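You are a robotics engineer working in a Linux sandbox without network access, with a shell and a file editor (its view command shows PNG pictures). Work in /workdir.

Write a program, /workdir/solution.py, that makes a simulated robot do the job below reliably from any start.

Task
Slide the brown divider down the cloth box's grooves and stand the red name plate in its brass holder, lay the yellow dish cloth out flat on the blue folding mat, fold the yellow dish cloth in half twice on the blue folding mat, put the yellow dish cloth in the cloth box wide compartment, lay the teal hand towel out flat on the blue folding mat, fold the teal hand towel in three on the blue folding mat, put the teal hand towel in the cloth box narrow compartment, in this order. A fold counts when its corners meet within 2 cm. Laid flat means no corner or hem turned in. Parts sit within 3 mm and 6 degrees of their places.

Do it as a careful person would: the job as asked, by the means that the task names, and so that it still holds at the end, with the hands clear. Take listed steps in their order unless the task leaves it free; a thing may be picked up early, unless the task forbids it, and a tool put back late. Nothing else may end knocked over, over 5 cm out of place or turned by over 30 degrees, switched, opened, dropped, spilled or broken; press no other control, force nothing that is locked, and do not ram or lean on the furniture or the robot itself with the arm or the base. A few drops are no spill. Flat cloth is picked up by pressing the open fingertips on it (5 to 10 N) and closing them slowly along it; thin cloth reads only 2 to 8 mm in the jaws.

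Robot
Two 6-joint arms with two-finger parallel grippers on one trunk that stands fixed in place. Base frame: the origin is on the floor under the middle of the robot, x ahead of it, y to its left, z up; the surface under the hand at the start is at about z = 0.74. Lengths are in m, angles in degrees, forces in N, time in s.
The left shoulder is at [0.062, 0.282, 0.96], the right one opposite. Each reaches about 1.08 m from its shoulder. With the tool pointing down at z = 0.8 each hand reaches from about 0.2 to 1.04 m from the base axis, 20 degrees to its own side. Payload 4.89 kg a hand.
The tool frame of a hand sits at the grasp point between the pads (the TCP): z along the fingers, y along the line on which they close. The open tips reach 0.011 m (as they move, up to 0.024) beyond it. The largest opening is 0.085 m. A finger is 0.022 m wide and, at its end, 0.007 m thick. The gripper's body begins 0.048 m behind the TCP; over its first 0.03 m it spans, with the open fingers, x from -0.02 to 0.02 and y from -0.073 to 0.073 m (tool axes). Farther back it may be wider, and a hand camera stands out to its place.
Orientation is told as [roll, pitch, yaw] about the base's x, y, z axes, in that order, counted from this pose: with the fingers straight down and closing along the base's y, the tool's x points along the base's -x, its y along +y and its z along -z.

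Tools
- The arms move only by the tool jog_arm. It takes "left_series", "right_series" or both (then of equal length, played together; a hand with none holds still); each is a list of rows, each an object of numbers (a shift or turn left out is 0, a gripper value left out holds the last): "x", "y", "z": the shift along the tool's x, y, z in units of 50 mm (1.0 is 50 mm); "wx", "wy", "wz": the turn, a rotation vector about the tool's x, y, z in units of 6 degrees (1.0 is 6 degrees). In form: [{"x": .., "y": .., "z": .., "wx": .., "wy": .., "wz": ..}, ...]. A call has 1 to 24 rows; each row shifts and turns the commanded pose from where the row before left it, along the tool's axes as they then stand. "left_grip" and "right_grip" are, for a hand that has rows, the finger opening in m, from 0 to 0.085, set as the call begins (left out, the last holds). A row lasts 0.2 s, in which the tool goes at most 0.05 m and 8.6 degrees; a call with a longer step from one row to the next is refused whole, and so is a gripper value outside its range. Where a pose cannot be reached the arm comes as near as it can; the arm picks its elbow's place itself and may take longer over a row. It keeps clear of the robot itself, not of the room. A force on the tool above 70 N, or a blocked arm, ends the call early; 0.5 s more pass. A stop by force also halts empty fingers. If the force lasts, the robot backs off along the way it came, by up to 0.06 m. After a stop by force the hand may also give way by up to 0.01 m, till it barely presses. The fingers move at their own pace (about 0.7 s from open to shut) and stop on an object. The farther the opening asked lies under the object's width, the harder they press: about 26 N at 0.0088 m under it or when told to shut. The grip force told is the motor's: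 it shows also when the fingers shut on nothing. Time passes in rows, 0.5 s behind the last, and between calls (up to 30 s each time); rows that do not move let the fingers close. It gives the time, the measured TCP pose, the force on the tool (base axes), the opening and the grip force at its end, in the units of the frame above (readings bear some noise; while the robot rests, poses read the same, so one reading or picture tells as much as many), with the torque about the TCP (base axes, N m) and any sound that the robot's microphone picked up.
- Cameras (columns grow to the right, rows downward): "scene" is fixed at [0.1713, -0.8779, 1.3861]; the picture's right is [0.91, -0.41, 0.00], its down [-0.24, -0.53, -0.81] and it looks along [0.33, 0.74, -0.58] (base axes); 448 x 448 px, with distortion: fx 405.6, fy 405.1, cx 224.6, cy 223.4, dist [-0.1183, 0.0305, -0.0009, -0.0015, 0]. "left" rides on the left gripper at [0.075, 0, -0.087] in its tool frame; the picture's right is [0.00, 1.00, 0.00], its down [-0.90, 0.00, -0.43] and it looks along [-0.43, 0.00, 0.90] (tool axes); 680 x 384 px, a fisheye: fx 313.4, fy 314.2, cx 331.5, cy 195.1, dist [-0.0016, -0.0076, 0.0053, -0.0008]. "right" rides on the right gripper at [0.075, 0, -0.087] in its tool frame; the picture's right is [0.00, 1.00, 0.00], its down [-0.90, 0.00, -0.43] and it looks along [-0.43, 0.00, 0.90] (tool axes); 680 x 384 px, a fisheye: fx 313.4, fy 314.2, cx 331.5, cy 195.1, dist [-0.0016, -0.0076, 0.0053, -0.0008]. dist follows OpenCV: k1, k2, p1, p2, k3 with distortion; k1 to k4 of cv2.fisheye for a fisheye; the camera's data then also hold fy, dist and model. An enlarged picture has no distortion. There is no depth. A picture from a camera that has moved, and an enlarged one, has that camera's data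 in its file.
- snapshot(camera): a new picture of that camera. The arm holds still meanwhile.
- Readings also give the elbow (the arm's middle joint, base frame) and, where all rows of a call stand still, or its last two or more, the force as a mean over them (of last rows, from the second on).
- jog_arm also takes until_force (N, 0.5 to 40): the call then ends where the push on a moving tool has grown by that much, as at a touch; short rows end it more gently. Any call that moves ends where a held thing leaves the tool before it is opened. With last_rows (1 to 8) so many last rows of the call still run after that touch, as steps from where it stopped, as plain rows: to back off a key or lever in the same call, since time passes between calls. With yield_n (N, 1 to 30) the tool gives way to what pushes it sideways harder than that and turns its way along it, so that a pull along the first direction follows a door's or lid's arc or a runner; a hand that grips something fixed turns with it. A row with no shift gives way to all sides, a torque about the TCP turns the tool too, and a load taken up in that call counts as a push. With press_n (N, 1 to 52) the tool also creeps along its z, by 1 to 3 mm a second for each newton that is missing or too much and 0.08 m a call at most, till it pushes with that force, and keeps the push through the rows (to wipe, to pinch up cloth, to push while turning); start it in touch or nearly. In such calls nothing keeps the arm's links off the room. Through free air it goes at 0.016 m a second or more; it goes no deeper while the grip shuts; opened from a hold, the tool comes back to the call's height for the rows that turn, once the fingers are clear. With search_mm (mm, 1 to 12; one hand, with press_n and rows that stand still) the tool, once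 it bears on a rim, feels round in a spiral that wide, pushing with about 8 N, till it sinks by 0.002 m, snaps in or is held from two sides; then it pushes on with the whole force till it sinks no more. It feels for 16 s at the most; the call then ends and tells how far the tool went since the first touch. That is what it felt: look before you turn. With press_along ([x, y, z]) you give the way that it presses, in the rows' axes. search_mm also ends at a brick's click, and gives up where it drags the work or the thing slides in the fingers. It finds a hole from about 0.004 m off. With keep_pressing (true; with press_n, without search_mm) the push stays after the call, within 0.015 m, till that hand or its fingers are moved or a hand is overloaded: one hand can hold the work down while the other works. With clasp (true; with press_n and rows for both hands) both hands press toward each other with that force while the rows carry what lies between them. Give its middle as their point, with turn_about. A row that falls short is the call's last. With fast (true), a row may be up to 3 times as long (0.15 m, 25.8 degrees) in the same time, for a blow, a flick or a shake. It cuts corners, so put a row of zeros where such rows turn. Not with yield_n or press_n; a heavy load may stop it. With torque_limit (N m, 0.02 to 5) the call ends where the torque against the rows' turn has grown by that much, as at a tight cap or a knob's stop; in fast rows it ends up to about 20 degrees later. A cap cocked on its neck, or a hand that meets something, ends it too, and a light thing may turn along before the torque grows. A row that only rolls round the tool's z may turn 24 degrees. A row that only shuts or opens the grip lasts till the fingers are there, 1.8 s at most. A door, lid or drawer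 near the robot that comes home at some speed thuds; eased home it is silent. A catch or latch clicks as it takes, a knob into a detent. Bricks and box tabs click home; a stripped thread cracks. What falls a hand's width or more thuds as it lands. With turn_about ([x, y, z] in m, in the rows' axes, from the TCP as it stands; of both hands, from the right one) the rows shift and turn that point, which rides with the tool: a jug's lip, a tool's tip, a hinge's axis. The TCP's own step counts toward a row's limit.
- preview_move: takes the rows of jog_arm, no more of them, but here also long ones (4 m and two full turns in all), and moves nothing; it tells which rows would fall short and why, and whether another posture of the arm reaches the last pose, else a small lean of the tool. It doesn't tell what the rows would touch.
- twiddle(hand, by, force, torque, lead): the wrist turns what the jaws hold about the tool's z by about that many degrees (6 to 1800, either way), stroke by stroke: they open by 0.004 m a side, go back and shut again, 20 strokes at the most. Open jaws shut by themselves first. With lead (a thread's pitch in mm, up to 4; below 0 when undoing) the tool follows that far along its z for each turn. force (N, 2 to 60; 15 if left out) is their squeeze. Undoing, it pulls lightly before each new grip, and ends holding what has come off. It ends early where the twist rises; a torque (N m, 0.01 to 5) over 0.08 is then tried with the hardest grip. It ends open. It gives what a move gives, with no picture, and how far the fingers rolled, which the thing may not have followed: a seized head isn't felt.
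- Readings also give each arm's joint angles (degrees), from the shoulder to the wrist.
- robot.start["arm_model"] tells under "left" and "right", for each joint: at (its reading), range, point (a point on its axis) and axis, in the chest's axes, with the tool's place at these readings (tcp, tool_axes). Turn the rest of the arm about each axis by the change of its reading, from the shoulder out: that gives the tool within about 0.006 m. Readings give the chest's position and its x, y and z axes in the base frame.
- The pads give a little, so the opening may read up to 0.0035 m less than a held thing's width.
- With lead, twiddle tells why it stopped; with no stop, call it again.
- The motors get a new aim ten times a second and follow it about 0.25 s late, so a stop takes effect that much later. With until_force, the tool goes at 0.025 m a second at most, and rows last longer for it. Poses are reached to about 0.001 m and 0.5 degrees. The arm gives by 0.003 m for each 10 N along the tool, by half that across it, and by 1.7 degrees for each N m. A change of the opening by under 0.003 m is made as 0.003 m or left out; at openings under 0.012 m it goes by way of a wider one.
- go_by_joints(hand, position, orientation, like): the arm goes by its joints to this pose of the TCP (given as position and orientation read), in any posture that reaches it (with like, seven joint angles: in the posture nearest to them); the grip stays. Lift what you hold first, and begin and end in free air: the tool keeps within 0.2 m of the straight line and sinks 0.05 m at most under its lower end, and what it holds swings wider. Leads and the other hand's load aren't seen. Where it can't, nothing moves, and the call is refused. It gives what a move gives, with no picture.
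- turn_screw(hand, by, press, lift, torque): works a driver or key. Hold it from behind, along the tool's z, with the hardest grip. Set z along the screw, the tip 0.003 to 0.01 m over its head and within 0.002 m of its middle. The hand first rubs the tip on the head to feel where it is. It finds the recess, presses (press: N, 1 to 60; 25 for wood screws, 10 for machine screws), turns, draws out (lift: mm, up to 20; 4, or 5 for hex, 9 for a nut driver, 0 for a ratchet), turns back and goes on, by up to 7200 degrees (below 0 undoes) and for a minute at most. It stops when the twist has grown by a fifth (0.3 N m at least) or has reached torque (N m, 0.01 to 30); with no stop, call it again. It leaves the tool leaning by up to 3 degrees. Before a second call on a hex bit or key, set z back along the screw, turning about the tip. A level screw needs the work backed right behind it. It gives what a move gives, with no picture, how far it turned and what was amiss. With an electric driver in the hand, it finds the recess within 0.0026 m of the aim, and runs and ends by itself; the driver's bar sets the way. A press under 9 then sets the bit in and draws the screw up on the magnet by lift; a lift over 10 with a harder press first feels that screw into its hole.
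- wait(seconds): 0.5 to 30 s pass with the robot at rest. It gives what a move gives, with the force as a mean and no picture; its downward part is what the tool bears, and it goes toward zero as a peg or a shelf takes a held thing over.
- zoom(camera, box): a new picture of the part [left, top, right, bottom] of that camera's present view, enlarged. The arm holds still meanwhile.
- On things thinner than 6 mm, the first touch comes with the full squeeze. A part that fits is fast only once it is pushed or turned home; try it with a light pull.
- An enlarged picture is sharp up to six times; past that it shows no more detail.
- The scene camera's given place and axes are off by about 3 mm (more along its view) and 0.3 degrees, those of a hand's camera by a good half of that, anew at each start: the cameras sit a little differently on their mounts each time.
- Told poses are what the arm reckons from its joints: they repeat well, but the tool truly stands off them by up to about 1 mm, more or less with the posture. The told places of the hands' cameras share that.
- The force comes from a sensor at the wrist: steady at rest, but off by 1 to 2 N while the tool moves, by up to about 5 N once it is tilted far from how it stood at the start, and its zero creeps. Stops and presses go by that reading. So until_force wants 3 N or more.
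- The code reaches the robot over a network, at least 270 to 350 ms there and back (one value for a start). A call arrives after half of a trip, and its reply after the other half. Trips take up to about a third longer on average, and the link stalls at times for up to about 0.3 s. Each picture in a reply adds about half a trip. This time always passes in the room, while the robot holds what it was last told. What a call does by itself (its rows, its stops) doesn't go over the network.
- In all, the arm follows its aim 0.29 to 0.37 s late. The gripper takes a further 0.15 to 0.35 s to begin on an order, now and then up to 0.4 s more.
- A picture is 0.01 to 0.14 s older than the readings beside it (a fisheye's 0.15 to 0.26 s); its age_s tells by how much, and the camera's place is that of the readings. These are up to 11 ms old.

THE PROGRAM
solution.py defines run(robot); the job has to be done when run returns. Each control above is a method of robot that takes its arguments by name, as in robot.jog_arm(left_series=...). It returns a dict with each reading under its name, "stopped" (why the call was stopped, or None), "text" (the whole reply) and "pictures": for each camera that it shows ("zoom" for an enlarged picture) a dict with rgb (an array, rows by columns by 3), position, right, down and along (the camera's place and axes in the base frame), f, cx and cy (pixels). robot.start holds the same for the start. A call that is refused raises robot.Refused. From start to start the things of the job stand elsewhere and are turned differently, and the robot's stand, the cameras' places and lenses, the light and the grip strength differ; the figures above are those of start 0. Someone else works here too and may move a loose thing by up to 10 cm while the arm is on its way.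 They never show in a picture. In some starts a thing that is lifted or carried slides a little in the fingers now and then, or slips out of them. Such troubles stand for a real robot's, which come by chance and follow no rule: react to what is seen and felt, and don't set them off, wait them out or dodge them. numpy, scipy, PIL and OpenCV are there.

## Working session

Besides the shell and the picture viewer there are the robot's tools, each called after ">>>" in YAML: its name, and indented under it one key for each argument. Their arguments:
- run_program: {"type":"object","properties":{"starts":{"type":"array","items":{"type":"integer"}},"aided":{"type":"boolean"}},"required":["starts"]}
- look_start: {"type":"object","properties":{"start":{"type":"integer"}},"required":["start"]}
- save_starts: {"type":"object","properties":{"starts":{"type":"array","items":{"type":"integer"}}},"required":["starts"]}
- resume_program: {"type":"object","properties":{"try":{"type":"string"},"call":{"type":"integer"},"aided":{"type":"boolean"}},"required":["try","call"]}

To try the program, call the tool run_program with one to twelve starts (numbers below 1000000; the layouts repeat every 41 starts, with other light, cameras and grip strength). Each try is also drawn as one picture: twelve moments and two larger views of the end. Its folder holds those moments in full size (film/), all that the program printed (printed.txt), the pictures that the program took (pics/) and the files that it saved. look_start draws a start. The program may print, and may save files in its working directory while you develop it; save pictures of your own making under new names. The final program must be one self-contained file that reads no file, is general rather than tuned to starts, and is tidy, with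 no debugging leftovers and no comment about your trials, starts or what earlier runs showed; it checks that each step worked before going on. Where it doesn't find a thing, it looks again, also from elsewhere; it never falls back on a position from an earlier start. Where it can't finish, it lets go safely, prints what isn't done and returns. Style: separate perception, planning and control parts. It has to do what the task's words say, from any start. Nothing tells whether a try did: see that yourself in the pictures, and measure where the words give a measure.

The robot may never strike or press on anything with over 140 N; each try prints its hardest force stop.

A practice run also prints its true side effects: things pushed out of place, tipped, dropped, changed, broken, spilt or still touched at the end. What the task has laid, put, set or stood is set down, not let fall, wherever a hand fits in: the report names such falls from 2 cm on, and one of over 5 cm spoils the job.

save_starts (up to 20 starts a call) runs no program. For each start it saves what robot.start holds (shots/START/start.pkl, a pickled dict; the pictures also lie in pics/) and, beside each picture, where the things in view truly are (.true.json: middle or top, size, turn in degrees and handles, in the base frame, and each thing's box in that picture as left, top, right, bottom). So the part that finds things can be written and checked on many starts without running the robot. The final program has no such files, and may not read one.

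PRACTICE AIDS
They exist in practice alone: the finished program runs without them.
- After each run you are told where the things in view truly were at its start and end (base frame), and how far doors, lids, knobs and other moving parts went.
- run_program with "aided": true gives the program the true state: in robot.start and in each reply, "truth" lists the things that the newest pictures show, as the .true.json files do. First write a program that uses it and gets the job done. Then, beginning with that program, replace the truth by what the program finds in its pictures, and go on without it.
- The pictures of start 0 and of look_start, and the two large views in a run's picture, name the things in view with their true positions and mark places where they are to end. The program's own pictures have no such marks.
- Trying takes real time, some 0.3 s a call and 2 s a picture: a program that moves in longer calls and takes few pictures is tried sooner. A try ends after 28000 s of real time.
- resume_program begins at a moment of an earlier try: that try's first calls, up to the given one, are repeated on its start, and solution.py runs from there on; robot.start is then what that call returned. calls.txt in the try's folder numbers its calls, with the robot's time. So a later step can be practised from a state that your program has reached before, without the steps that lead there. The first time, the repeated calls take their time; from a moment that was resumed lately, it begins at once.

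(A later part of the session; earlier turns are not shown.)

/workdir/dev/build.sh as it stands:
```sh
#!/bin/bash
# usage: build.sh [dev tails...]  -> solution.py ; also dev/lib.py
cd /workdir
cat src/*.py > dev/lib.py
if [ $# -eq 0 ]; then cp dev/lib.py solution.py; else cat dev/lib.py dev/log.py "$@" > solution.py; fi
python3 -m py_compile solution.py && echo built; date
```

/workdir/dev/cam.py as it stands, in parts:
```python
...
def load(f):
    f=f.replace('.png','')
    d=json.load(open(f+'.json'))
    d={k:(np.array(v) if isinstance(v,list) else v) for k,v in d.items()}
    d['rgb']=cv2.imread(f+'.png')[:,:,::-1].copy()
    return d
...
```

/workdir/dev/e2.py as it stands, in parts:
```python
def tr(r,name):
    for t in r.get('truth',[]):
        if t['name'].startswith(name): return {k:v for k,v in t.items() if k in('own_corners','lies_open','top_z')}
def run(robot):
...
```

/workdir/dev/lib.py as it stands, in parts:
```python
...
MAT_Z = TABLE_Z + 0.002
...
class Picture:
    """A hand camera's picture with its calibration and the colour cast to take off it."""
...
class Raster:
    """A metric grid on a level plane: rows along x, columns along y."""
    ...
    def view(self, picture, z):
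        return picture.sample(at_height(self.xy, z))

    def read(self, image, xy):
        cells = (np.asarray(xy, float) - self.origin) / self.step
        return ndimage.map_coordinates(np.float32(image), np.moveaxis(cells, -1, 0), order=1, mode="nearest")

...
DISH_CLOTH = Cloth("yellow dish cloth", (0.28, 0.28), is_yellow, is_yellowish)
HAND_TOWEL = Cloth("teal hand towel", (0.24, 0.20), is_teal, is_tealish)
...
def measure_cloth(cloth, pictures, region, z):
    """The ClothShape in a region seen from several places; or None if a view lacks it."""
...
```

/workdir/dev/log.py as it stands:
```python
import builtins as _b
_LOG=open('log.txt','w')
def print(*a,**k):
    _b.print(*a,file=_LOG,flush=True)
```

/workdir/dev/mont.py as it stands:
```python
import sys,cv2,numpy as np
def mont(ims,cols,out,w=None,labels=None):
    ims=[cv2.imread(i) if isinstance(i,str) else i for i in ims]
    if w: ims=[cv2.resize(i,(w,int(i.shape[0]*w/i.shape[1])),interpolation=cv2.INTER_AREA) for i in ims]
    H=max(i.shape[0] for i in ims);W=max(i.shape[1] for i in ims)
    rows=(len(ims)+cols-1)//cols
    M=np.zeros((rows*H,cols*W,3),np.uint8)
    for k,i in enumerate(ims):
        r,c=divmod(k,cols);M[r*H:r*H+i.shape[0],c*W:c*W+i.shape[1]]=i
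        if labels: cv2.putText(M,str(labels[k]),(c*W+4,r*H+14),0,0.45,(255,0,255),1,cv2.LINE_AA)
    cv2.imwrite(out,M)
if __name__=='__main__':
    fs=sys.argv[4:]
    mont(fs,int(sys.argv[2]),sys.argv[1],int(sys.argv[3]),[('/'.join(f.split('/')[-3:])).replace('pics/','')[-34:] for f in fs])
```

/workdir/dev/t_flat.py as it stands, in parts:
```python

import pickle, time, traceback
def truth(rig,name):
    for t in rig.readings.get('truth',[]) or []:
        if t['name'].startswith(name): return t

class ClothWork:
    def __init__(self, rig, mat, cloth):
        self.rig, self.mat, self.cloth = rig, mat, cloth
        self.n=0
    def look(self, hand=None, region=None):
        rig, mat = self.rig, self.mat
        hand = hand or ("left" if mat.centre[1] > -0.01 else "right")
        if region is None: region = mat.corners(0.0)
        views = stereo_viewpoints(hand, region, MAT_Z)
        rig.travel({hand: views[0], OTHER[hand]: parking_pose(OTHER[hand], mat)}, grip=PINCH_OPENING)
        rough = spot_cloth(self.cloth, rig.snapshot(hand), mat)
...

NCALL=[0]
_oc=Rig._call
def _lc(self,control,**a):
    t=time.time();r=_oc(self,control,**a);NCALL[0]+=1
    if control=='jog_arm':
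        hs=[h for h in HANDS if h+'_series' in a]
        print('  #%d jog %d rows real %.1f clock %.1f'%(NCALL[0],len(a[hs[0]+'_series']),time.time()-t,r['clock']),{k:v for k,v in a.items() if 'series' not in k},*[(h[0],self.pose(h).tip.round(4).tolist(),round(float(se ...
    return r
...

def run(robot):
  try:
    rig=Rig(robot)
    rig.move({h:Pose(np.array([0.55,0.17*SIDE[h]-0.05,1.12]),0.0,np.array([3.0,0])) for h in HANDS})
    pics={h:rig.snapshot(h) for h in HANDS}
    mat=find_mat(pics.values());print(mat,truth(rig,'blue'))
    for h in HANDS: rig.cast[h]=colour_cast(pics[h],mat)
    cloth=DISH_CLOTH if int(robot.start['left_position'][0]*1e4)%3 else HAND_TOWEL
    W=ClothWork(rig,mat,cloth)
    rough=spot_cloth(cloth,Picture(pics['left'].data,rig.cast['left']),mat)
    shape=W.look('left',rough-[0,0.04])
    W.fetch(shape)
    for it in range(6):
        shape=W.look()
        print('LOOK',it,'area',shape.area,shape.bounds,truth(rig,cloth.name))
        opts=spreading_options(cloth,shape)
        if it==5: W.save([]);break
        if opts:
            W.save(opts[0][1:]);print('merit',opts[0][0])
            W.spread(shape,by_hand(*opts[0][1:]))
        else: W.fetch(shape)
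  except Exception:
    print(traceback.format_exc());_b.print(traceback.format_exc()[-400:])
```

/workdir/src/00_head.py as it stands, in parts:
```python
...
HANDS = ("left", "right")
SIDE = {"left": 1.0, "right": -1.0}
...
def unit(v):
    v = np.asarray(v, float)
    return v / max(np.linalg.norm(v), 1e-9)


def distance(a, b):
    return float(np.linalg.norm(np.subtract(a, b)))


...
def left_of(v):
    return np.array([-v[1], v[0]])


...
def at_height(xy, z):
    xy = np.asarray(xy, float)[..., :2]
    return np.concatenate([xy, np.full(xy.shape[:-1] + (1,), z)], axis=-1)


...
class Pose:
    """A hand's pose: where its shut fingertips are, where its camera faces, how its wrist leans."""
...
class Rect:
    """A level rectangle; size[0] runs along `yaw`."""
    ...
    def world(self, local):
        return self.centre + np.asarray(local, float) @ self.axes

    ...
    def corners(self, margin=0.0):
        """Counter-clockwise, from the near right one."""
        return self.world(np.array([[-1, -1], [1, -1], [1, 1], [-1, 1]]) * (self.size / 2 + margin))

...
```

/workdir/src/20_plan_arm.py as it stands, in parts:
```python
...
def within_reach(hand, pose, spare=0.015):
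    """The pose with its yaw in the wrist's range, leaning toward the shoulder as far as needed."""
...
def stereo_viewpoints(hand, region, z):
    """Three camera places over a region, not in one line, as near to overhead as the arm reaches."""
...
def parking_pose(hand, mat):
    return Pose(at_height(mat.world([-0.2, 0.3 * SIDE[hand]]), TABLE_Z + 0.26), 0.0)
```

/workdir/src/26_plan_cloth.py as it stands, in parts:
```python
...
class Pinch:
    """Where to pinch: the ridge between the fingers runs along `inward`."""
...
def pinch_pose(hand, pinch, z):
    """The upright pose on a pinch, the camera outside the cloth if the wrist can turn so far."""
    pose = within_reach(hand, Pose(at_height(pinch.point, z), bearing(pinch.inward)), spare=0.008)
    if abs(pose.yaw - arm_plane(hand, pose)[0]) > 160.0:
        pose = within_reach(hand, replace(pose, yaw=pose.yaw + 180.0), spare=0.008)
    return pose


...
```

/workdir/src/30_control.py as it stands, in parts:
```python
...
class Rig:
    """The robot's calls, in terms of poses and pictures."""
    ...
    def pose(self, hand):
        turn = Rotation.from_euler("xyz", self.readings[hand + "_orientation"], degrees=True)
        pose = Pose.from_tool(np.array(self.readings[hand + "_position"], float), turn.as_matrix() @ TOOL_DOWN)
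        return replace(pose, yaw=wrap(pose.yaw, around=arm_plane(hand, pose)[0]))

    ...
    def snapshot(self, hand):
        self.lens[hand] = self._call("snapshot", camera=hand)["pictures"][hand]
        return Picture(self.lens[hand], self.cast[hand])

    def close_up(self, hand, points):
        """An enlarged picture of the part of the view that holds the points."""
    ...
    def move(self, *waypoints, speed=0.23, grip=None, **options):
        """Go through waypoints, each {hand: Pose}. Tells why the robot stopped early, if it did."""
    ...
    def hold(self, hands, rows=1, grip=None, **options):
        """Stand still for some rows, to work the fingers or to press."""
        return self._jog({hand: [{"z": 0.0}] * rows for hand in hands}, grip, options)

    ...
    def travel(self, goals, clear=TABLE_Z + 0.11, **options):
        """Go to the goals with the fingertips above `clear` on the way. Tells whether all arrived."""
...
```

```bash
cd /workdir; cat > dev/looks.py <<'E'
import sys,glob,pickle;sys.path.insert(0,'/workdir/dev')
from lib import *
from mont import mont
def load_look(f):
    r=pickle.load(open(f,'rb'))
    for d in r['pics']:
        if isinstance(d['rgb'],bytes): d['rgb']=cv2.imdecode(np.frombuffer(d['rgb'],np.uint8),1)
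    r['P']=[Picture(d,r['cast']) for d in r['pics']]
    r['cl']=DISH_CLOTH if r['cloth'][0]=='y' else HAND_TOWEL
    return r
def draw(f,px=300,half=0.22,height=False,centre=None):
    r=load_look(f);z=r.get('z',MAT_Z)
    sh=measure_cloth(r['cl'],r['P'],r['frame'],z)
    c=(r['frame'].min(0)+r['frame'].max(0))/2 if centre is None else centre
    if half is None: half=np.ptp(r['frame'],axis=0).max()/2
    ra=Raster([c-half,c+half-1e-6],2*half/px/2)
    im=ra.view(r['P'][0],z)
    im=np.clip(im*(200/np.percentile(im,99)),0,255).astype(np.uint8)[:,:,::-1]
    if height and sh is not None:
        H=sh.raster.read(sh.heights,ra.xy);M=sh.raster.read(sh.mask,ra.xy)>.5
        im=np.where(M[...,None],cv2.applyColorMap(np.clip((H+0.004)/height*255,0,255).astype(np.uint8),cv2.COLORMAP_TURBO),im)
    im=cv2.resize(im,(px,px),interpolation=cv2.INTER_AREA)
    q=lambda p:tuple(int(v) for v in ((np.array(p[:2])-ra.origin)/ra.step/2)[::-1])
    if r['truth']:
        for p in r['truth']['own_corners']: cv2.circle(im,q(p),2,(0,0,255),-1)
    if sh is not None:
      for v in sh.vertices:
        cv2.circle(im,q(v.point),5,(255,255,255),1)
        if v.cornerness>0.05: cv2.putText(im,'%d'%min(9,v.cornerness*10),q(v.point-0.02*v.inward),0,0.4,(255,255,255),1)
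    for p,d in r['pinches']: cv2.line(im,q(p-0.011*d),q(p+0.011*d),(255,0,255),2)
    lab=f.split('start')[1].replace('/look','').replace('.pkl','')+(' %.2f'%r['truth']['lies_open'] if r['truth'] else '')+' c%d'%r['call']+' '+r.get('note','')
    cv2.putText(im,lab,(3,12),0,0.42,(0,255,0),1,cv2.LINE_AA)
    return im
if __name__=='__main__':
    cols=int(sys.argv[1]);px=int(sys.argv[2]);ims=[]
    for g in sys.argv[3:]:
        ims+= [draw(f,px) for f in sorted(glob.glob(g if g.endswith('pkl') else g+'/look*.pkl'))]
        if not g.endswith('pkl'):
            while len(ims)%cols: ims.append(np.zeros((px,px,3),np.uint8))
    mont(ims,cols,'/tmp/m.png')
E
cut -c1-330 runs/009_start0/log.txt | head -48; python3 dev/looks.py 7 270 runs/009_start*
```

```text
  #1 jog 5 rows real 1.2 clock 1.9 {} ('l', [0.5493, 0.1209, 1.1197], 0.2, [2.9, -0.4], [-0.3, 0.4, -0.3], 0.0851) ('r', [0.5501, -0.2198, 1.12], 0.0, [3.0, 0.3], [0.4, 0.0, -0.3], 0.0851)  
Rect(centre=array([ 0.51800001, -0.028     ]), size=array([0.352, 0.368]), yaw=0.0) {'name': 'blue folding mat', 'top': [0.52, -0.03, 0.742], 'size': [0.37, 0.35], 'yaw': -90.0}
  #4 jog 7 rows real 1.7 clock 5.5 {'left_grip': 0.04, 'right_grip': 0.04} ('l', [0.5414, 0.2294, 0.8889], -0.1, [11.3, 0.6], [0.2, 1.1, -0.7], 0.04) ('r', [0.3179, -0.327, 0.9997], 0.1, [0.0, -0.4], [0.6, -0.2, 0.6], 0.04)  
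  #7 jog 3 rows real 1.1 clock 8.1 {} ('l', [0.5329, 0.2862, 0.8923], -0.0, [7.4, -0.2], [0.0, 0.3, -0.6], 0.04)  
  #9 jog 3 rows real 1.0 clock 10.2 {} ('l', [0.5107, 0.2376, 0.901], 0.0, [-0.3, -0.0], [-0.3, 0.3, 0.1], 0.04)  
  #11 jog 18 rows real 3.2 clock 15.7 {'left_grip': 0.04} ('l', [0.5126, 0.2043, 0.7624], 116.8, [0.0, -0.1], [-0.1, -0.1, 0.2], 0.04)  
arrived True
  #12 jog 9 rows real 5.1 clock 18.1 {'until_force': 4.0} ('l', [0.5133, 0.2048, 0.7417], 116.7, [-0.0, -0.1], [-0.3, -0.1, 2.6], 0.04) stopped in row 8 (left hand): the force on the tool changed by as much as was asked; the commanded pose now li 
  #13 jog 4 rows real 14.3 clock 24.7 {'left_grip': 0.0, 'press_n': 6} ('l', [0.5132, 0.2043, 0.7437], 116.7, [-0.4, 0.0], [1.0, -0.3, 5.2], 0.0059)  
pinched [0.0059]
  #14 jog 20 rows real 14.2 clock 29.7 {} ('l', [0.4862, -0.1772, 0.7516], 116.7, [0.2, -0.2], [-0.4, 0.4, 0.3], 0.003)  
None
  #15 jog 2 rows real 4.5 clock 31.7 {'left_grip': 0.045} ('l', [0.4869, -0.1778, 0.7516], 116.7, [0.2, -0.1], [-0.2, 0.4, 0.1], 0.0448)  
  #16 jog 19 rows real 4.4 clock 36.7 {'right_grip': 0.04, 'left_grip': 0.04} ('l', [0.3192, 0.2729, 1.0004], 0.1, [0.3, -0.1], [0.0, -0.1, -0.2], 0.04) ('r', [0.5699, -0.0279, 1.0834], 0.1, [10.8, 0.2], [0.2, -0.5, 0.5], 0.04)  
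  #19 jog 4 rows real 1.3 clock 39.4 {} ('r', [0.5497, -0.1207, 1.0867], -0.0, [7.7, -0.1], [0.5, -0.1, -0.1], 0.04)  
  #21 jog 4 rows real 1.2 clock 41.7 {} ('r', [0.5007, -0.0376, 1.0962], 0.0, [-0.4, -0.2], [-0.1, -0.3, 0.7], 0.04)  
LOOK 0 area 0.02565333746985493 Rect(centre=array([ 0.46703452, -0.04081818]), size=array([0.13776977, 0.32403943]), yaw=-3.2020950317382812) {'name': 'yellow dish cloth', 'centre': [0.483, -0.054, 0.755], 'corners': [[0.491, -0.212, 0.745], [0.501, -0.203, 0.751], [0.542, 0.069, 0.748], [0.492, 0.118, 0.744]], 'top_z': 0.779, '
merit 0.9500000000000001
  #23 jog 14 rows real 3.1 clock 46.7 {'left_grip': 0.04, 'right_grip': 0.04} ('l', [0.4936, 0.0957, 0.7619], -87.9, [0.0, -0.1], [0.2, 0.0, 0.0], 0.04) ('r', [0.4957, -0.1791, 0.7624], 81.8, [0.1, 0.2], [0.5, -0.6, 0.4], 0.04)  
arrived True
  #24 jog 9 rows real 3.4 clock 49.0 {'until_force': 4.0} ('l', [0.4936, 0.0957, 0.7424], -87.9, [-0.0, -0.0], [-0.5, 0.3, 2.2], 0.04) stopped in row 8 (left hand): the force on the tool changed by as much as was asked; the commanded pose now li 
  #25 jog 9 rows real 4.4 clock 51.3 {'until_force': 4.0} ('r', [0.496, -0.179, 0.7441], 81.8, [0.1, 0.1], [-0.2, -0.8, 2.6], 0.04) stopped in row 7 (right hand): the force on the tool changed by as much as was asked; the commanded pose now l 
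  #26 jog 4 rows real 8.3 clock 53.7 {'left_grip': 0.0, 'right_grip': 0.0, 'press_n': 6} ('l', [0.4943, 0.0955, 0.744], -87.9, [-0.3, 0.1], [0.3, 0.0, 6.4], 0.003) ('r', [0.4959, -0.1786, 0.7458], 81.8, [0.1, -0.1], [0.2, 2.1, 6.0], 0.01)  
pinched [0.003, 0.01]
  #27 jog 8 rows real 8.9 clock 56.4 {} ('l', [0.4688, 0.1085, 1.0593], -88.4, [0.1, -0.1], [-0.2, 0.1, -0.7], 0.003) ('r', [0.4668, -0.1645, 1.0598], 81.3, [-0.1, 0.3], [-0.1, 0.3, 0.2], 0.0033)  
lift None
  #28 jog 13 rows real 5.5 clock 58.8 {'until_force': 3.5} ('l', [0.4689, 0.1337, 1.0611], -88.4, [0.2, 0.0], [-0.3, -2.7, 0.1], 0.003) ('r', [0.4681, -0.1889, 1.0603], 81.3, [-0.1, 0.2], [-0.3, 2.6, 0.2], 0.0033) stopped in row 8 (right hand): the force on the tool changed by as much as was asked; the commanded pose now l 
stretch 0.2749116207217582 stopped in row 8 (right hand): the force on the tool changed by as much as was asked; the commanded pose now lies on the row's line, as far along as the tool got
gap 0.32258876158274674 [0.003, 0.0033] [array([-0.3, -2.7,  0.1]), array([-0.3,  2.6,  0.2])] {'name': 'yellow dish cloth', 'centre': [0.471, -0.061, 1.021], 'corners': [[0.468, 0.146, 1.069], [0.459, -0.219, 1.053], [0.507, -0.183, 0.998], [0.468, 0.146, 1.069]], 'top_z': 1.083, 'own_corners': [[0.469, 0.143, 1.083], [0.445, -
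  #29 jog 3 rows real 3.3 clock 60.4 {} ('l', [0.3475, 0.1274, 1.0416], -88.4, [0.2, -0.1], [0.0, -1.1, 0.0], 0.003) ('r', [0.347, -0.1839, 1.0423], 81.3, [0.0, 0.1], [0.1, 0.8, 0.3], 0.0033)  
  #30 jog 13 rows real 9.5 clock 64.0 {} ('l', [0.644, 0.1263, 0.7492], -88.4, [-0.3, 0.2], [-0.2, -0.9, 0.1], 0.003) ('r', [0.6421, -0.183, 0.7516], 81.3, [0.6, 0.2], [-6.9, -1.2, 11.5], 0.0052)  
lay None None
  #31 jog 2 rows real 5.4 clock 66.9 {'left_grip': 0.045, 'right_grip': 0.045} ('l', [0.6443, 0.1267, 0.7493], -88.4, [-0.3, 0.2], [-0.2, 0.0, 0.1], 0.0448) ('r', [0.6414, -0.1825, 0.7529], 81.3, [0.9, 0.1], [-0.3, -0.7, 0.5], 0.0444)  
  #32 jog 15 rows real 3.5 clock 71.0 {'right_grip': 0.04, 'left_grip': 0.04} ('l', [0.3184, 0.2717, 1.0006], 0.0, [-0.1, -0.2], [-0.1, 0.0, -0.1], 0.0396) ('r', [0.5674, -0.0299, 1.0777], -0.1, [10.2, -0.0], [0.2, -0.8, 0.3], 0.0403)  
  #35 jog 4 rows real 1.1 clock 73.8 {} ('r', [0.5497, -0.1205, 1.0861], -0.0, [7.5, -0.1], [0.5, -0.3, 0.1], 0.0403)  
  #37 jog 4 rows real 1.1 clock 76.1 {} ('r', [0.5004, -0.0376, 1.0961], -0.0, [-0.3, 0.1], [0.8, -0.1, 0.2], 0.0403)  
LOOK 1 area 0.03768106410734344 Rect(centre=array([ 0.63802052, -0.05784406]), size=array([0.26742694, 0.25488013]), yaw=41.28839111328125) {'name': 'yellow dish cloth', 'centre': [0.603, -0.064, 0.747], 'corners': [[0.462, -0.05, 0.743], [0.622, -0.221, 0.743], [0.659, -0.152, 0.763], [0.663, 0.132, 0.757]], 'top_z': 0.765, 'ow
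merit 2.730608290303711
  #39 jog 17 rows real 3.1 clock 81.9 {'left_grip': 0.04, 'right_grip': 0.04} ('l', [0.6466, 0.1005, 0.7621], -108.2, [0.2, 0.3], [0.5, 0.2, -0.2], 0.0396) ('r', [0.4852, -0.0457, 0.7623], -3.7, [0.1, -0.1], [-0.3, -0.4, 0.2], 0.0403)  
arrived True
  #40 jog 9 rows real 3.3 clock 84.3 {'until_force': 4.0} ('l', [0.6469, 0.1005, 0.7421], -108.2, [0.3, 0.2], [-0.5, 0.3, 1.4], 0.04) stopped in row 8 (left hand): the force on the tool changed by as much as was asked; the commanded pose now li 
  #41 jog 9 rows real 3.8 clock 86.7 {'until_force': 4.0} ('r', [0.485, -0.0458, 0.7424], -3.8, [-0.0, -0.1], [0.0, -0.8, 2.1], 0.0403) stopped in row 8 (right hand): the force on the tool changed by as much as was asked; the commanded pose now l 
  #42 jog 4 rows real 6.2 clock 89.9 {'left_grip': 0.0, 'right_grip': 0.0, 'press_n': 6} ('l', [0.6465, 0.1004, 0.7437], -108.2, [0.2, 0.3], [-1.7, 0.7, 6.5], 0.0033) ('r', [0.4853, -0.0455, 0.7437], -3.8, [-0.1, -0.2], [-0.5, -1.2, 5.8], 0.0)  
pinched [0.0033, 0.0]
  #43 jog 2 rows real 4.9 clock 92.5 {'left_grip': 0.045, 'right_grip': 0.045} ('l', [0.6459, 0.1001, 0.7432], -108.2, [0.2, 0.3], [0.0, 0.1, -0.2], 0.0448) ('r', [0.4852, -0.0455, 0.7434], -3.8, [-0.0, -0.2], [0.2, -0.1, 0.9], 0.0451)  
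  #44 jog 18 rows real 3.0 clock 97.1 {'right_grip': 0.04, 'left_grip': 0.04} ('l', [0.3184, 0.2719, 0.9977], -0.0, [-0.1, 0.2], [0.3, 0.0, 0.0], 0.04) ('r', [0.5693, -0.0275, 1.0813], -0.1, [10.8, 0.1], [0.0, 0.2, 0.0], 0.0403)  
  #47 jog 4 rows real 1.0 clock 99.9 {} ('r', [0.5503, -0.1214, 1.0871], -0.1, [7.6, -0.2], [1.1, -0.6, 0.7], 0.0403)  
  #49 jog 4 rows real 1.0 clock 102.2 {} ('r', [0.5005, -0.0372, 1.0958], 0.1, [-0.2, 0.1], [0.7, -0.4, 0.5], 0.0403)  
```

View /tmp/m.png

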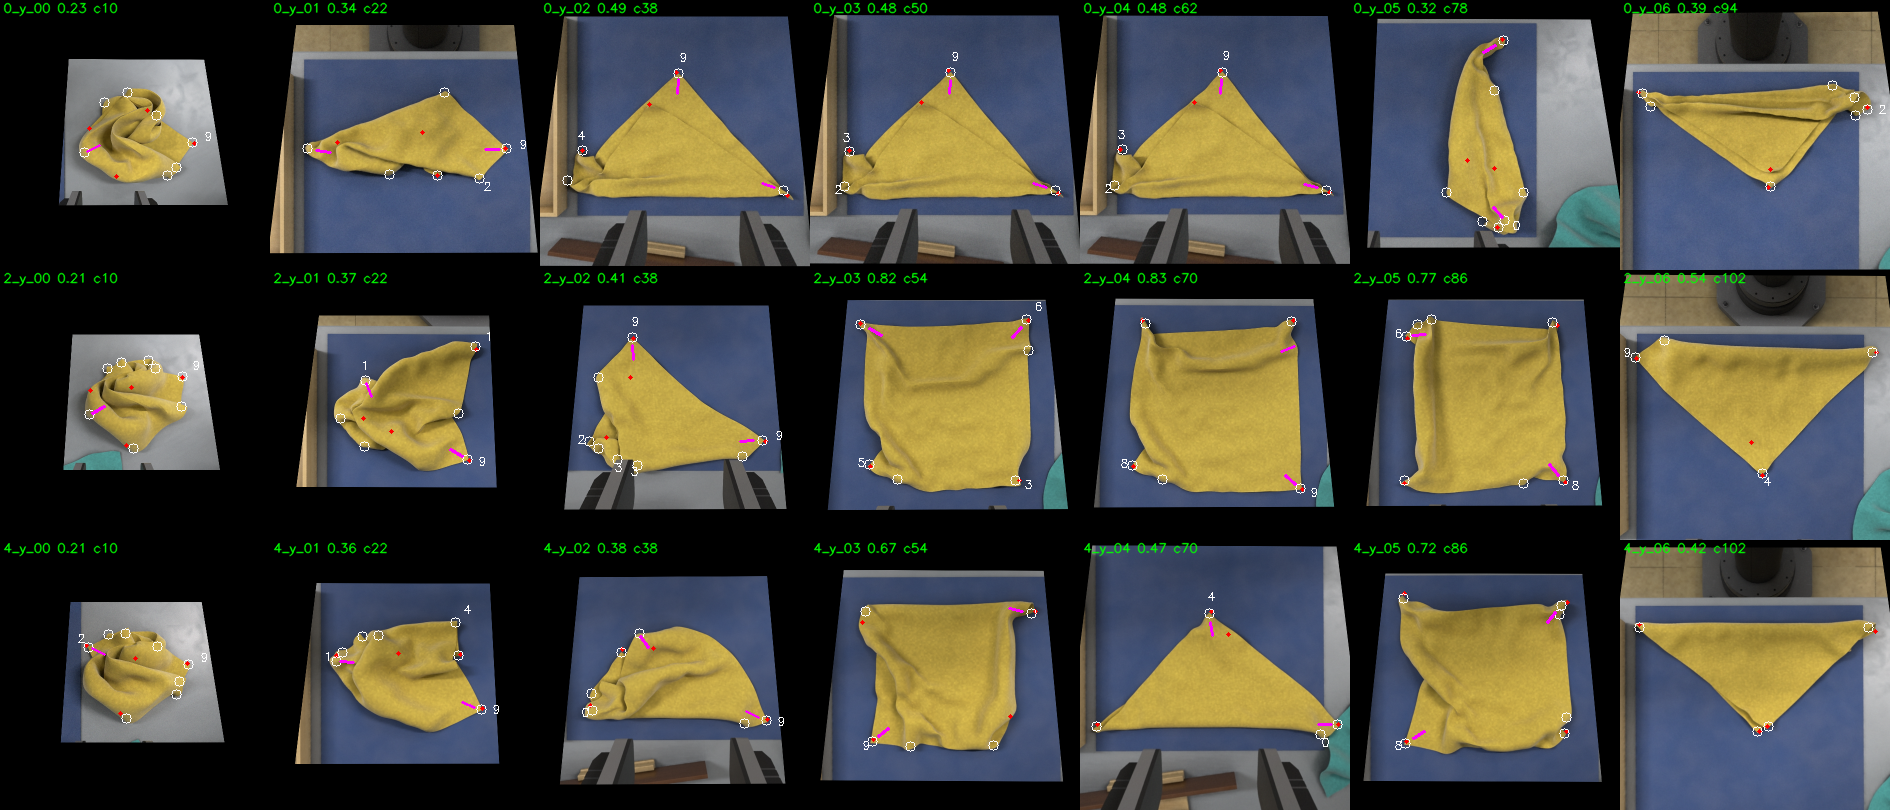

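```bash
cd /workdir && grep -n "stopped" runs/009_start2/log.txt | grep -v "as much as" | cut -c1-420; python3 - <<'E'
s=open('/workdir/dev/t_flat.py').read()
i=s.index('NCALL=[0]');j=s.index('def run(robot)')
open('/workdir/dev/hook.py','w').write('''
import pickle, time, traceback
def truth(rig,name):
    for t in rig.readings.get('truth',[]) or []:
        if t['name'].startswith(name): return t
def tc(rig,name):
    t=truth(rig,name)
    return t and (t['own_corners'],t['lies_open'],t['top_z'])
def guarded(f):
    def run(robot):
        try: f(robot)
        except Exception:
            print(traceback.format_exc());_b.print(traceback.format_exc()[-400:])
    return run
'''+s[i:j].replace("(r['stopped'] or '')[:110]","('TOUCH '+r['stopped'][11:32] if 'as much as' in (r['stopped'] or '') else (r['stopped'] or '')[:200])"))
E
cat > dev/t2.py <<'E'
@guarded
def run(robot):
    rig=Rig(robot)
    mat=Rect(np.array([0.67,-0.08]),np.array([.35,.37]),0.0)
    def look():
        rig.travel({'right':stereo_viewpoints('right',mat.corners(),MAT_Z)[0],'left':parking_pose('left',mat)})
        rig.close_up('right',at_height(mat.corners(0.01),MAT_Z));print('RESULT',tc(rig,'yellow'))
    rig.snapshot('right')
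    for opening,inset,slack,speed in ((0.03,0.022,0.004,0.12),(0.04,0.008,0.004,0.12),(0.04,0.008,0.004,0.24)):
        C=np.array(truth(rig,'yellow')['own_corners'])[:,:2]
        near=C[np.argsort(C[:,0])[:2]];near=near[np.argsort(-near[:,1])]
        u=unit(near[0]-near[1]);n=-left_of(u)
        P={h:pinch_pose(h,Pinch(c-SIDE[h]*u*0.018+n*inset,-SIDE[h]*u),MAT_Z+0.015) for h,c in zip(HANDS,near)}
        rig.travel(P,grip=opening)
        rig.hold(HANDS,rows=4,press_n=7)
        rig.hold(HANDS,rows=2,press_n=7,grip=0.0)
        rig.close_up('right',rig.pose('right').tip+np.array([[.05,.04,0],[-.05,-.03,0]]))
        gap=distance(P['left'].tip,P['right'].tip)
        def pair(x,z,gap): return {h:within_reach(h,Pose(at_height(mat.world([x,SIDE[h]*gap/2]),MAT_Z+z),-90*SIDE[h])) for h in HANDS}
        rig.move(pair(-0.08,0.1,gap),pair(-0.08,0.31,gap))
        rig.move(pair(-0.08,0.31,0.3),speed=0.025,until_force=3.0)
        gap=distance(rig.pose('left').tip,rig.pose('right').tip)-slack
        print('gap',gap,tc(rig,'yellow'))
        rig.move(pair(-0.17,0.29,gap))
        rig.snapshot('right');print(tc(rig,'yellow'))
        rig.move(pair(0.11,0.02,gap),pair(0.135,0.004,gap),speed=speed)
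        print(tc(rig,'yellow'))
        rig.hold(HANDS,rows=1,grip=0.045)
        look()
E
dev/build.sh dev/hook.py dev/t2.py
```

```text
111:  #94 jog 13 rows real 10.3 clock 224.6 {} ('l', [0.546, 0.1147, 0.75], -94.9, [0.1, -0.2], [0.1, -1.4, 0.3], 0.0023) ('r', [0.5625, -0.2706, 0.7755], 141.1, [-3.8, 1.0], [1.5, 1.4, 1.3], 0.0016) stopped in row 13 (right hand): the force on the tool passed its limit at 70 N (the readings are from after th ['stops so far: 1, the hardest at 70 N']
112:lay None stopped in row 13 (right hand): the force on the tool passed its limit at 70 N (the readings are from after the stop); the commanded pose is now the measured one
built
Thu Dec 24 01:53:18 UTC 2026
```

>>> resume_program:
  try: "runs/009_start2"
  call: 54
  aided: true

```text
start 2: the program ran to its end; ended at 218 s after 41 calls; force stops 0; side effects: none; picture: runs/010_start2/film.png
truly, at the start (base frame, m): brown divider middle [0.935, -0.202, 0.768], turned -84.0 degrees; red name plate middle [0.994, -0.196, 0.781], turned -84.0 degrees; yellow dish cloth middle [0.603, 0.25, 0.759], its own corners [[0.589, 0.253, 0.741], [0.593, 0.186, 0.741], [0.683, 0.245, 0.741], [0.572, 0.336, 0.741]], 21% lying open; blue folding mat top [0.67, -0.08, 0.742], turned -90.0 degrees; cloth box wide compartment top [0.738, -0.43, 0.746], turned -90.0 degrees; teal hand towel middle [0.812, 0.205, 0.752], its own corners [[0.891, 0.285, 0.773], [0.884, 0.178, 0.741], [0.848, 0.086, 0.743], [0.694, 0.232, 0.742]], 44% lying open; cloth box narrow compartment top [0.584, -0.43, 0.746], turned -90.0 degrees; cloth box middle [0.685, -0.43, 0.758], turned -90.0 degrees
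truly, at the end (base frame, m): brown divider middle [0.935, -0.202, 0.768], turned -84.0 degrees; red name plate middle [0.994, -0.196, 0.781], turned -84.0 degrees; yellow dish cloth middle [0.656, -0.203, 0.751], its own corners [[0.789, -0.261, 0.746], [0.592, -0.136, 0.75], [0.623, -0.187, 0.743], [0.584, -0.188, 0.754]], 37% lying open; blue folding mat top [0.67, -0.08, 0.742], turned -90.0 degrees; cloth box wide compartment top [0.738, -0.43, 0.746], turned -90.0 degrees; teal hand towel middle [0.812, 0.205, 0.752], its own corners [[0.891, 0.285, 0.773], [0.884, 0.178, 0.741], [0.848, 0.086, 0.743], [0.692, 0.231, 0.742]], 45% lying open; cloth box narrow compartment top [0.584, -0.43, 0.746], turned -90.0 degrees; slotted rest middle [0.964, -0.199, 0.749], turned -84.0 degrees
```

```bash
cd /workdir; d=$(ls -d runs/* | tail -1); echo $d; cut -c1-280 $d/log.txt; python3 dev/mont.py /tmp/m.png 3 480 $(ls $d/pics/*.png | grep -v '/000_' | tail -9)
```

```text
runs/010_start2
  #2 jog 16 rows real 2.6 clock 124.6 {'left_grip': 0.03, 'right_grip': 0.03} ('l', [0.5463, 0.0434, 0.7569], -89.0, [0.4, -0.2], [-0.1, 0.2, 0.7], 0.0304) ('r', [0.5532, -0.1949, 0.757], 91.4, [0.1, -0.1], [0.2, 0.3, 0.1], 0.0301)  
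  #3 jog 4 rows real 2.7 clock 126.4 {'press_n': 7} ('l', [0.5467, 0.0434, 0.747], -88.9, [0.3, -0.2], [-0.3, 0.2, 0.8], 0.0304) ('r', [0.5533, -0.1949, 0.748], 91.4, [0.0, -0.1], [0.6, -0.1, 0.6], 0.0301)  
  #4 jog 2 rows real 3.7 clock 128.5 {'left_grip': 0.0, 'right_grip': 0.0, 'press_n': 7} ('l', [0.5466, 0.0433, 0.7433], -88.9, [0.2, -0.2], [-0.5, 0.4, 5.7], 0.0) ('r', [0.5527, -0.1951, 0.7437], 91.3, [-0.0, -0.0], [-1.1, -0.2, 7.1], 0.0023)  
  #6 jog 8 rows real 5.9 clock 131.6 {} ('l', [0.5897, 0.0396, 1.0495], -89.8, [-0.3, 0.2], [0.2, -0.4, 0.0], 0.0) ('r', [0.5898, -0.1979, 1.0495], 90.0, [0.1, -0.0], [0.0, 0.4, -0.3], 0.0023)  
  #7 jog 7 rows real 5.2 clock 134.0 {'until_force': 3.0} ('l', [0.5906, 0.0699, 1.0525], -90.2, [0.1, -0.0], [0.0, -0.5, 0.2], 0.0) ('r', [0.5901, -0.2299, 1.0533], 90.0, [-0.0, -0.0], [0.1, 0.1, -0.2], 0.0023)  
gap 0.29580156350424786 ([[0.579, -0.248, 1.044], [0.557, -0.142, 0.832], [0.666, -0.173, 0.743], [0.559, -0.227, 0.826]], 0.14, 1.066)
  #8 jog 2 rows real 2.6 clock 135.4 {} ('l', [0.4996, 0.0684, 1.0323], -90.2, [-0.0, -0.0], [0.3, 0.2, 0.2], 0.0) ('r', [0.4998, -0.2282, 1.0311], 90.0, [-0.0, -0.0], [0.2, 0.2, -0.5], 0.0023)  
([[0.489, -0.246, 1.022], [0.484, -0.147, 0.807], [0.62, -0.182, 0.754], [0.509, -0.228, 0.805]], 0.16, 1.044)
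  #10 jog 19 rows real 12.1 clock 140.7 {} ('l', [0.805, 0.0687, 0.7455], -89.8, [0.0, -0.2], [-0.2, 0.1, -0.1], 0.0) ('r', [0.8058, -0.2279, 0.7476], 90.0, [0.1, -0.1], [-1.6, 0.0, 0.7], 0.0023)  
([[0.793, -0.247, 0.743], [0.589, -0.137, 0.749], [0.623, -0.187, 0.743], [0.581, -0.189, 0.755]], 0.36, 0.779)
  #11 jog 1 rows real 3.7 clock 142.5 {'left_grip': 0.045, 'right_grip': 0.045} ('l', [0.8047, 0.0686, 0.7456], -89.8, [-0.1, -0.2], [-0.4, -0.2, 0.2], 0.0452) ('r', [0.8055, -0.2279, 0.7468], 90.1, [0.1, -0.1], [0.0, 0.5, 0.2], 0.0452)  
  #12 jog 16 rows real 3.8 clock 146.7 {} ('l', [0.471, 0.2208, 0.9997], -0.1, [0.0, 0.3], [-0.4, 0.0, -0.1], 0.0452) ('r', [0.722, -0.0793, 1.0795], 0.0, [10.9, 0.1], [-0.1, 0.1, -0.9], 0.0452)  
RESULT ([[0.796, -0.255, 0.745], [0.589, -0.138, 0.75], [0.623, -0.187, 0.743], [0.582, -0.189, 0.755]], 0.37, 0.779)
  #14 jog 17 rows real 2.5 clock 150.6 {'left_grip': 0.04, 'right_grip': 0.04} ('l', [0.5691, -0.0821, 0.8733], -80.5, [-1.2, 1.3], [-9.7, 15.3, -6.1], 0.04) ('r', [0.6132, -0.1624, 0.8867], 71.1, [2.9, -2.0], [9.4, -15.5, 5.7], 0.0403)  
  #15 jog 4 rows real 1.9 clock 152.4 {'press_n': 7} ('l', [0.5717, -0.0829, 0.8624], -79.8, [-0.3, 1.6], [-2.9, 12.7, 0.7], 0.04) ('r', [0.6115, -0.1626, 0.8782], 71.2, [1.8, -1.3], [3.1, -12.7, -0.3], 0.04)  
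  #16 jog 2 rows real 1.5 clock 154.6 {'left_grip': 0.0, 'right_grip': 0.0, 'press_n': 7} ('l', [0.5724, -0.0836, 0.8539], -79.2, [0.4, 1.6], [2.9, 9.4, 4.2], 0.0) ('r', [0.6102, -0.1614, 0.8745], 71.3, [0.9, -0.6], [-2.7, -8.9, -3.8], 0.0)  
  #18 jog 8 rows real 1.2 clock 156.3 {} ('l', [0.5782, -0.0801, 0.8501], -82.8, [0.3, 0.7], [0.9, 6.7, 4.6], 0.0) ('r', [0.6101, -0.1592, 0.8733], 71.6, [1.0, -0.5], [-0.8, -7.3, -4.3], 0.0)  
  #19 jog 24 rows real 4.8 clock 162.2 {'until_force': 3.0} ('l', [0.5819, -0.012, 0.9451], -85.8, [-0.0, -0.9], [-0.4, -0.5, 0.0], 0.0) ('r', [0.6012, -0.1886, 0.96], 79.7, [0.9, 0.3], [-0.4, 0.5, -0.2], 0.0)  
  #20 jog 24 rows real 5.3 clock 168.0 {'until_force': 3.0} ('l', [0.5892, 0.0578, 1.0369], -89.5, [-0.3, 0.4], [-0.5, -0.4, 0.0], 0.0) ('r', [0.5918, -0.224, 1.0378], 88.1, [0.4, -0.1], [0.3, 0.2, -0.1], 0.0)  
  #21 jog 4 rows real 1.5 clock 169.8 {'until_force': 3.0} ('l', [0.5902, 0.07, 1.0524], -90.0, [-0.2, -0.1], [-0.1, -0.2, -0.6], 0.0) ('r', [0.5893, -0.2302, 1.0519], 90.3, [-0.3, 0.3], [0.3, 0.6, -0.5], 0.0)  
gap 0.29626852914199625 ([[0.796, -0.255, 0.745], [0.589, -0.138, 0.75], [0.623, -0.187, 0.743], [0.582, -0.189, 0.755]], 0.37, 0.779)
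  #22 jog 2 rows real 1.2 clock 171.2 {} ('l', [0.4998, 0.0686, 1.0317], -90.0, [0.2, 0.0], [0.0, -0.3, 0.3], 0.0) ('r', [0.4999, -0.2281, 1.0322], 89.8, [-0.1, -0.2], [0.2, 0.3, -0.1], 0.0)  
([[0.796, -0.255, 0.745], [0.589, -0.138, 0.75], [0.623, -0.187, 0.743], [0.582, -0.189, 0.755]], 0.37, 0.779)
  #24 jog 19 rows real 5.0 clock 176.5 {} ('l', [0.8041, 0.0686, 0.7462], -90.0, [0.4, 0.0], [-0.4, 0.1, 0.9], 0.0) ('r', [0.8047, -0.2275, 0.7456], 90.3, [0.4, -0.1], [-0.3, 0.3, 0.9], 0.0)  
([[0.799, -0.254, 0.744], [0.592, -0.136, 0.75], [0.623, -0.187, 0.743], [0.584, -0.188, 0.754]], 0.37, 0.779)
  #25 jog 1 rows real 3.7 clock 178.3 {'left_grip': 0.045, 'right_grip': 0.045} ('l', [0.8039, 0.0685, 0.7463], -90.0, [0.4, 0.0], [0.0, 0.1, 0.4], 0.0452) ('r', [0.8046, -0.2274, 0.7448], 90.3, [0.3, -0.1], [-0.4, 0.5, 0.2], 0.0452)  
  #26 jog 16 rows real 3.8 clock 182.5 {} ('l', [0.469, 0.2207, 0.9986], -0.1, [-0.3, 0.1], [0.4, 0.1, -0.2], 0.0452) ('r', [0.7231, -0.0794, 1.0801], -0.4, [11.0, 0.3], [-0.1, -0.1, -0.3], 0.0452)  
RESULT ([[0.793, -0.258, 0.745], [0.592, -0.136, 0.75], [0.623, -0.187, 0.743], [0.584, -0.188, 0.754]], 0.37, 0.779)
  #28 jog 17 rows real 2.3 clock 186.4 {'left_grip': 0.04, 'right_grip': 0.04} ('l', [0.5705, -0.081, 0.8731], -81.3, [-1.4, 1.4], [-11.7, 15.8, -5.8], 0.04) ('r', [0.6152, -0.1611, 0.8862], 70.6, [3.3, -2.2], [11.1, -14.8, 6.2], 0.0403)  
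  #29 jog 4 rows real 1.5 clock 188.2 {'press_n': 7} ('l', [0.5706, -0.0818, 0.8639], -81.4, [-1.5, 2.0], [-11.0, 15.9, -1.0], 0.04) ('r', [0.6151, -0.161, 0.8782], 70.6, [2.7, -1.9], [11.0, -15.6, 1.1], 0.04)  
  #30 jog 2 rows real 1.8 clock 190.2 {'left_grip': 0.0, 'right_grip': 0.0, 'press_n': 7} ('l', [0.5724, -0.0813, 0.8566], -81.1, [-0.8, 1.5], [-5.6, 14.4, -0.6], 0.0) ('r', [0.614, -0.1607, 0.878], 70.7, [2.0, -1.8], [5.8, -14.7, 0.7], 0.0)  
  #32 jog 8 rows real 1.6 clock 192.1 {} ('l', [0.5755, -0.0796, 0.8546], -83.7, [-1.0, 1.5], [-10.2, 13.3, 2.7], 0.0) ('r', [0.6144, -0.1595, 0.8761], 71.0, [2.3, -1.4], [9.7, -13.3, -2.7], 0.0)  
  #33 jog 24 rows real 4.9 clock 197.9 {'until_force': 3.0} ('l', [0.5841, -0.0122, 0.9514], -85.5, [0.7, -1.4], [-0.3, -0.3, 0.4], 0.0) ('r', [0.5989, -0.1858, 0.961], 79.3, [0.5, 0.8], [0.1, 0.2, -0.3], 0.0)  
  #34 jog 24 rows real 5.3 clock 203.7 {'until_force': 3.0} ('l', [0.5887, 0.0583, 1.0369], -89.7, [-0.0, 0.5], [-0.2, -0.5, 0.0], 0.0) ('r', [0.5918, -0.2246, 1.0373], 88.6, [0.2, -0.5], [0.5, 0.3, -0.1], 0.0)  
  #35 jog 4 rows real 1.5 clock 205.5 {'until_force': 3.0} ('l', [0.5905, 0.0698, 1.0514], -89.7, [0.1, 0.0], [0.2, -0.3, -0.3], 0.0) ('r', [0.5903, -0.2295, 1.0524], 89.7, [0.1, -0.0], [0.1, 0.1, -0.6], 0.0)  
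gap 0.295301298737883 ([[0.793, -0.258, 0.745], [0.592, -0.136, 0.75], [0.623, -0.187, 0.743], [0.584, -0.188, 0.754]], 0.37, 0.779)
  #36 jog 2 rows real 1.3 clock 207.0 {} ('l', [0.4995, 0.0685, 1.0319], -90.2, [-0.3, -0.1], [0.1, 0.2, 0.6], 0.0) ('r', [0.4999, -0.228, 1.0316], 90.2, [-0.0, -0.0], [0.5, 0.6, -0.2], 0.0)  
([[0.793, -0.258, 0.745], [0.592, -0.136, 0.75], [0.623, -0.187, 0.743], [0.584, -0.188, 0.754]], 0.37, 0.779)
  #38 jog 10 rows real 3.6 clock 210.5 {} ('l', [0.8048, 0.0681, 0.7453], -90.2, [0.1, -0.2], [-0.2, -0.3, 0.4], 0.0) ('r', [0.8055, -0.2289, 0.7459], 90.2, [-0.0, -0.0], [0.4, 0.3, 0.6], 0.0)  
([[0.802, -0.255, 0.755], [0.592, -0.136, 0.75], [0.623, -0.187, 0.743], [0.584, -0.188, 0.754]], 0.37, 0.779)
  #39 jog 1 rows real 4.3 clock 212.5 {'left_grip': 0.045, 'right_grip': 0.045} ('l', [0.8047, 0.0679, 0.7455], -90.2, [-0.0, -0.2], [-0.1, 0.0, 0.4], 0.0452) ('r', [0.8056, -0.2288, 0.7461], 90.2, [-0.2, -0.0], [0.1, 0.4, 0.1], 0.0452)  
  #40 jog 16 rows real 4.9 clock 216.9 {} ('l', [0.4697, 0.2191, 1.0001], 0.0, [0.3, 0.3], [0.0, -0.1, -0.2], 0.0452) ('r', [0.7234, -0.0781, 1.0806], -0.1, [11.0, 0.1], [-0.3, 0.2, -0.4], 0.0455)  
RESULT ([[0.789, -0.261, 0.746], [0.592, -0.136, 0.75], [0.623, -0.187, 0.743], [0.584, -0.188, 0.754]], 0.37, 0.779)
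```

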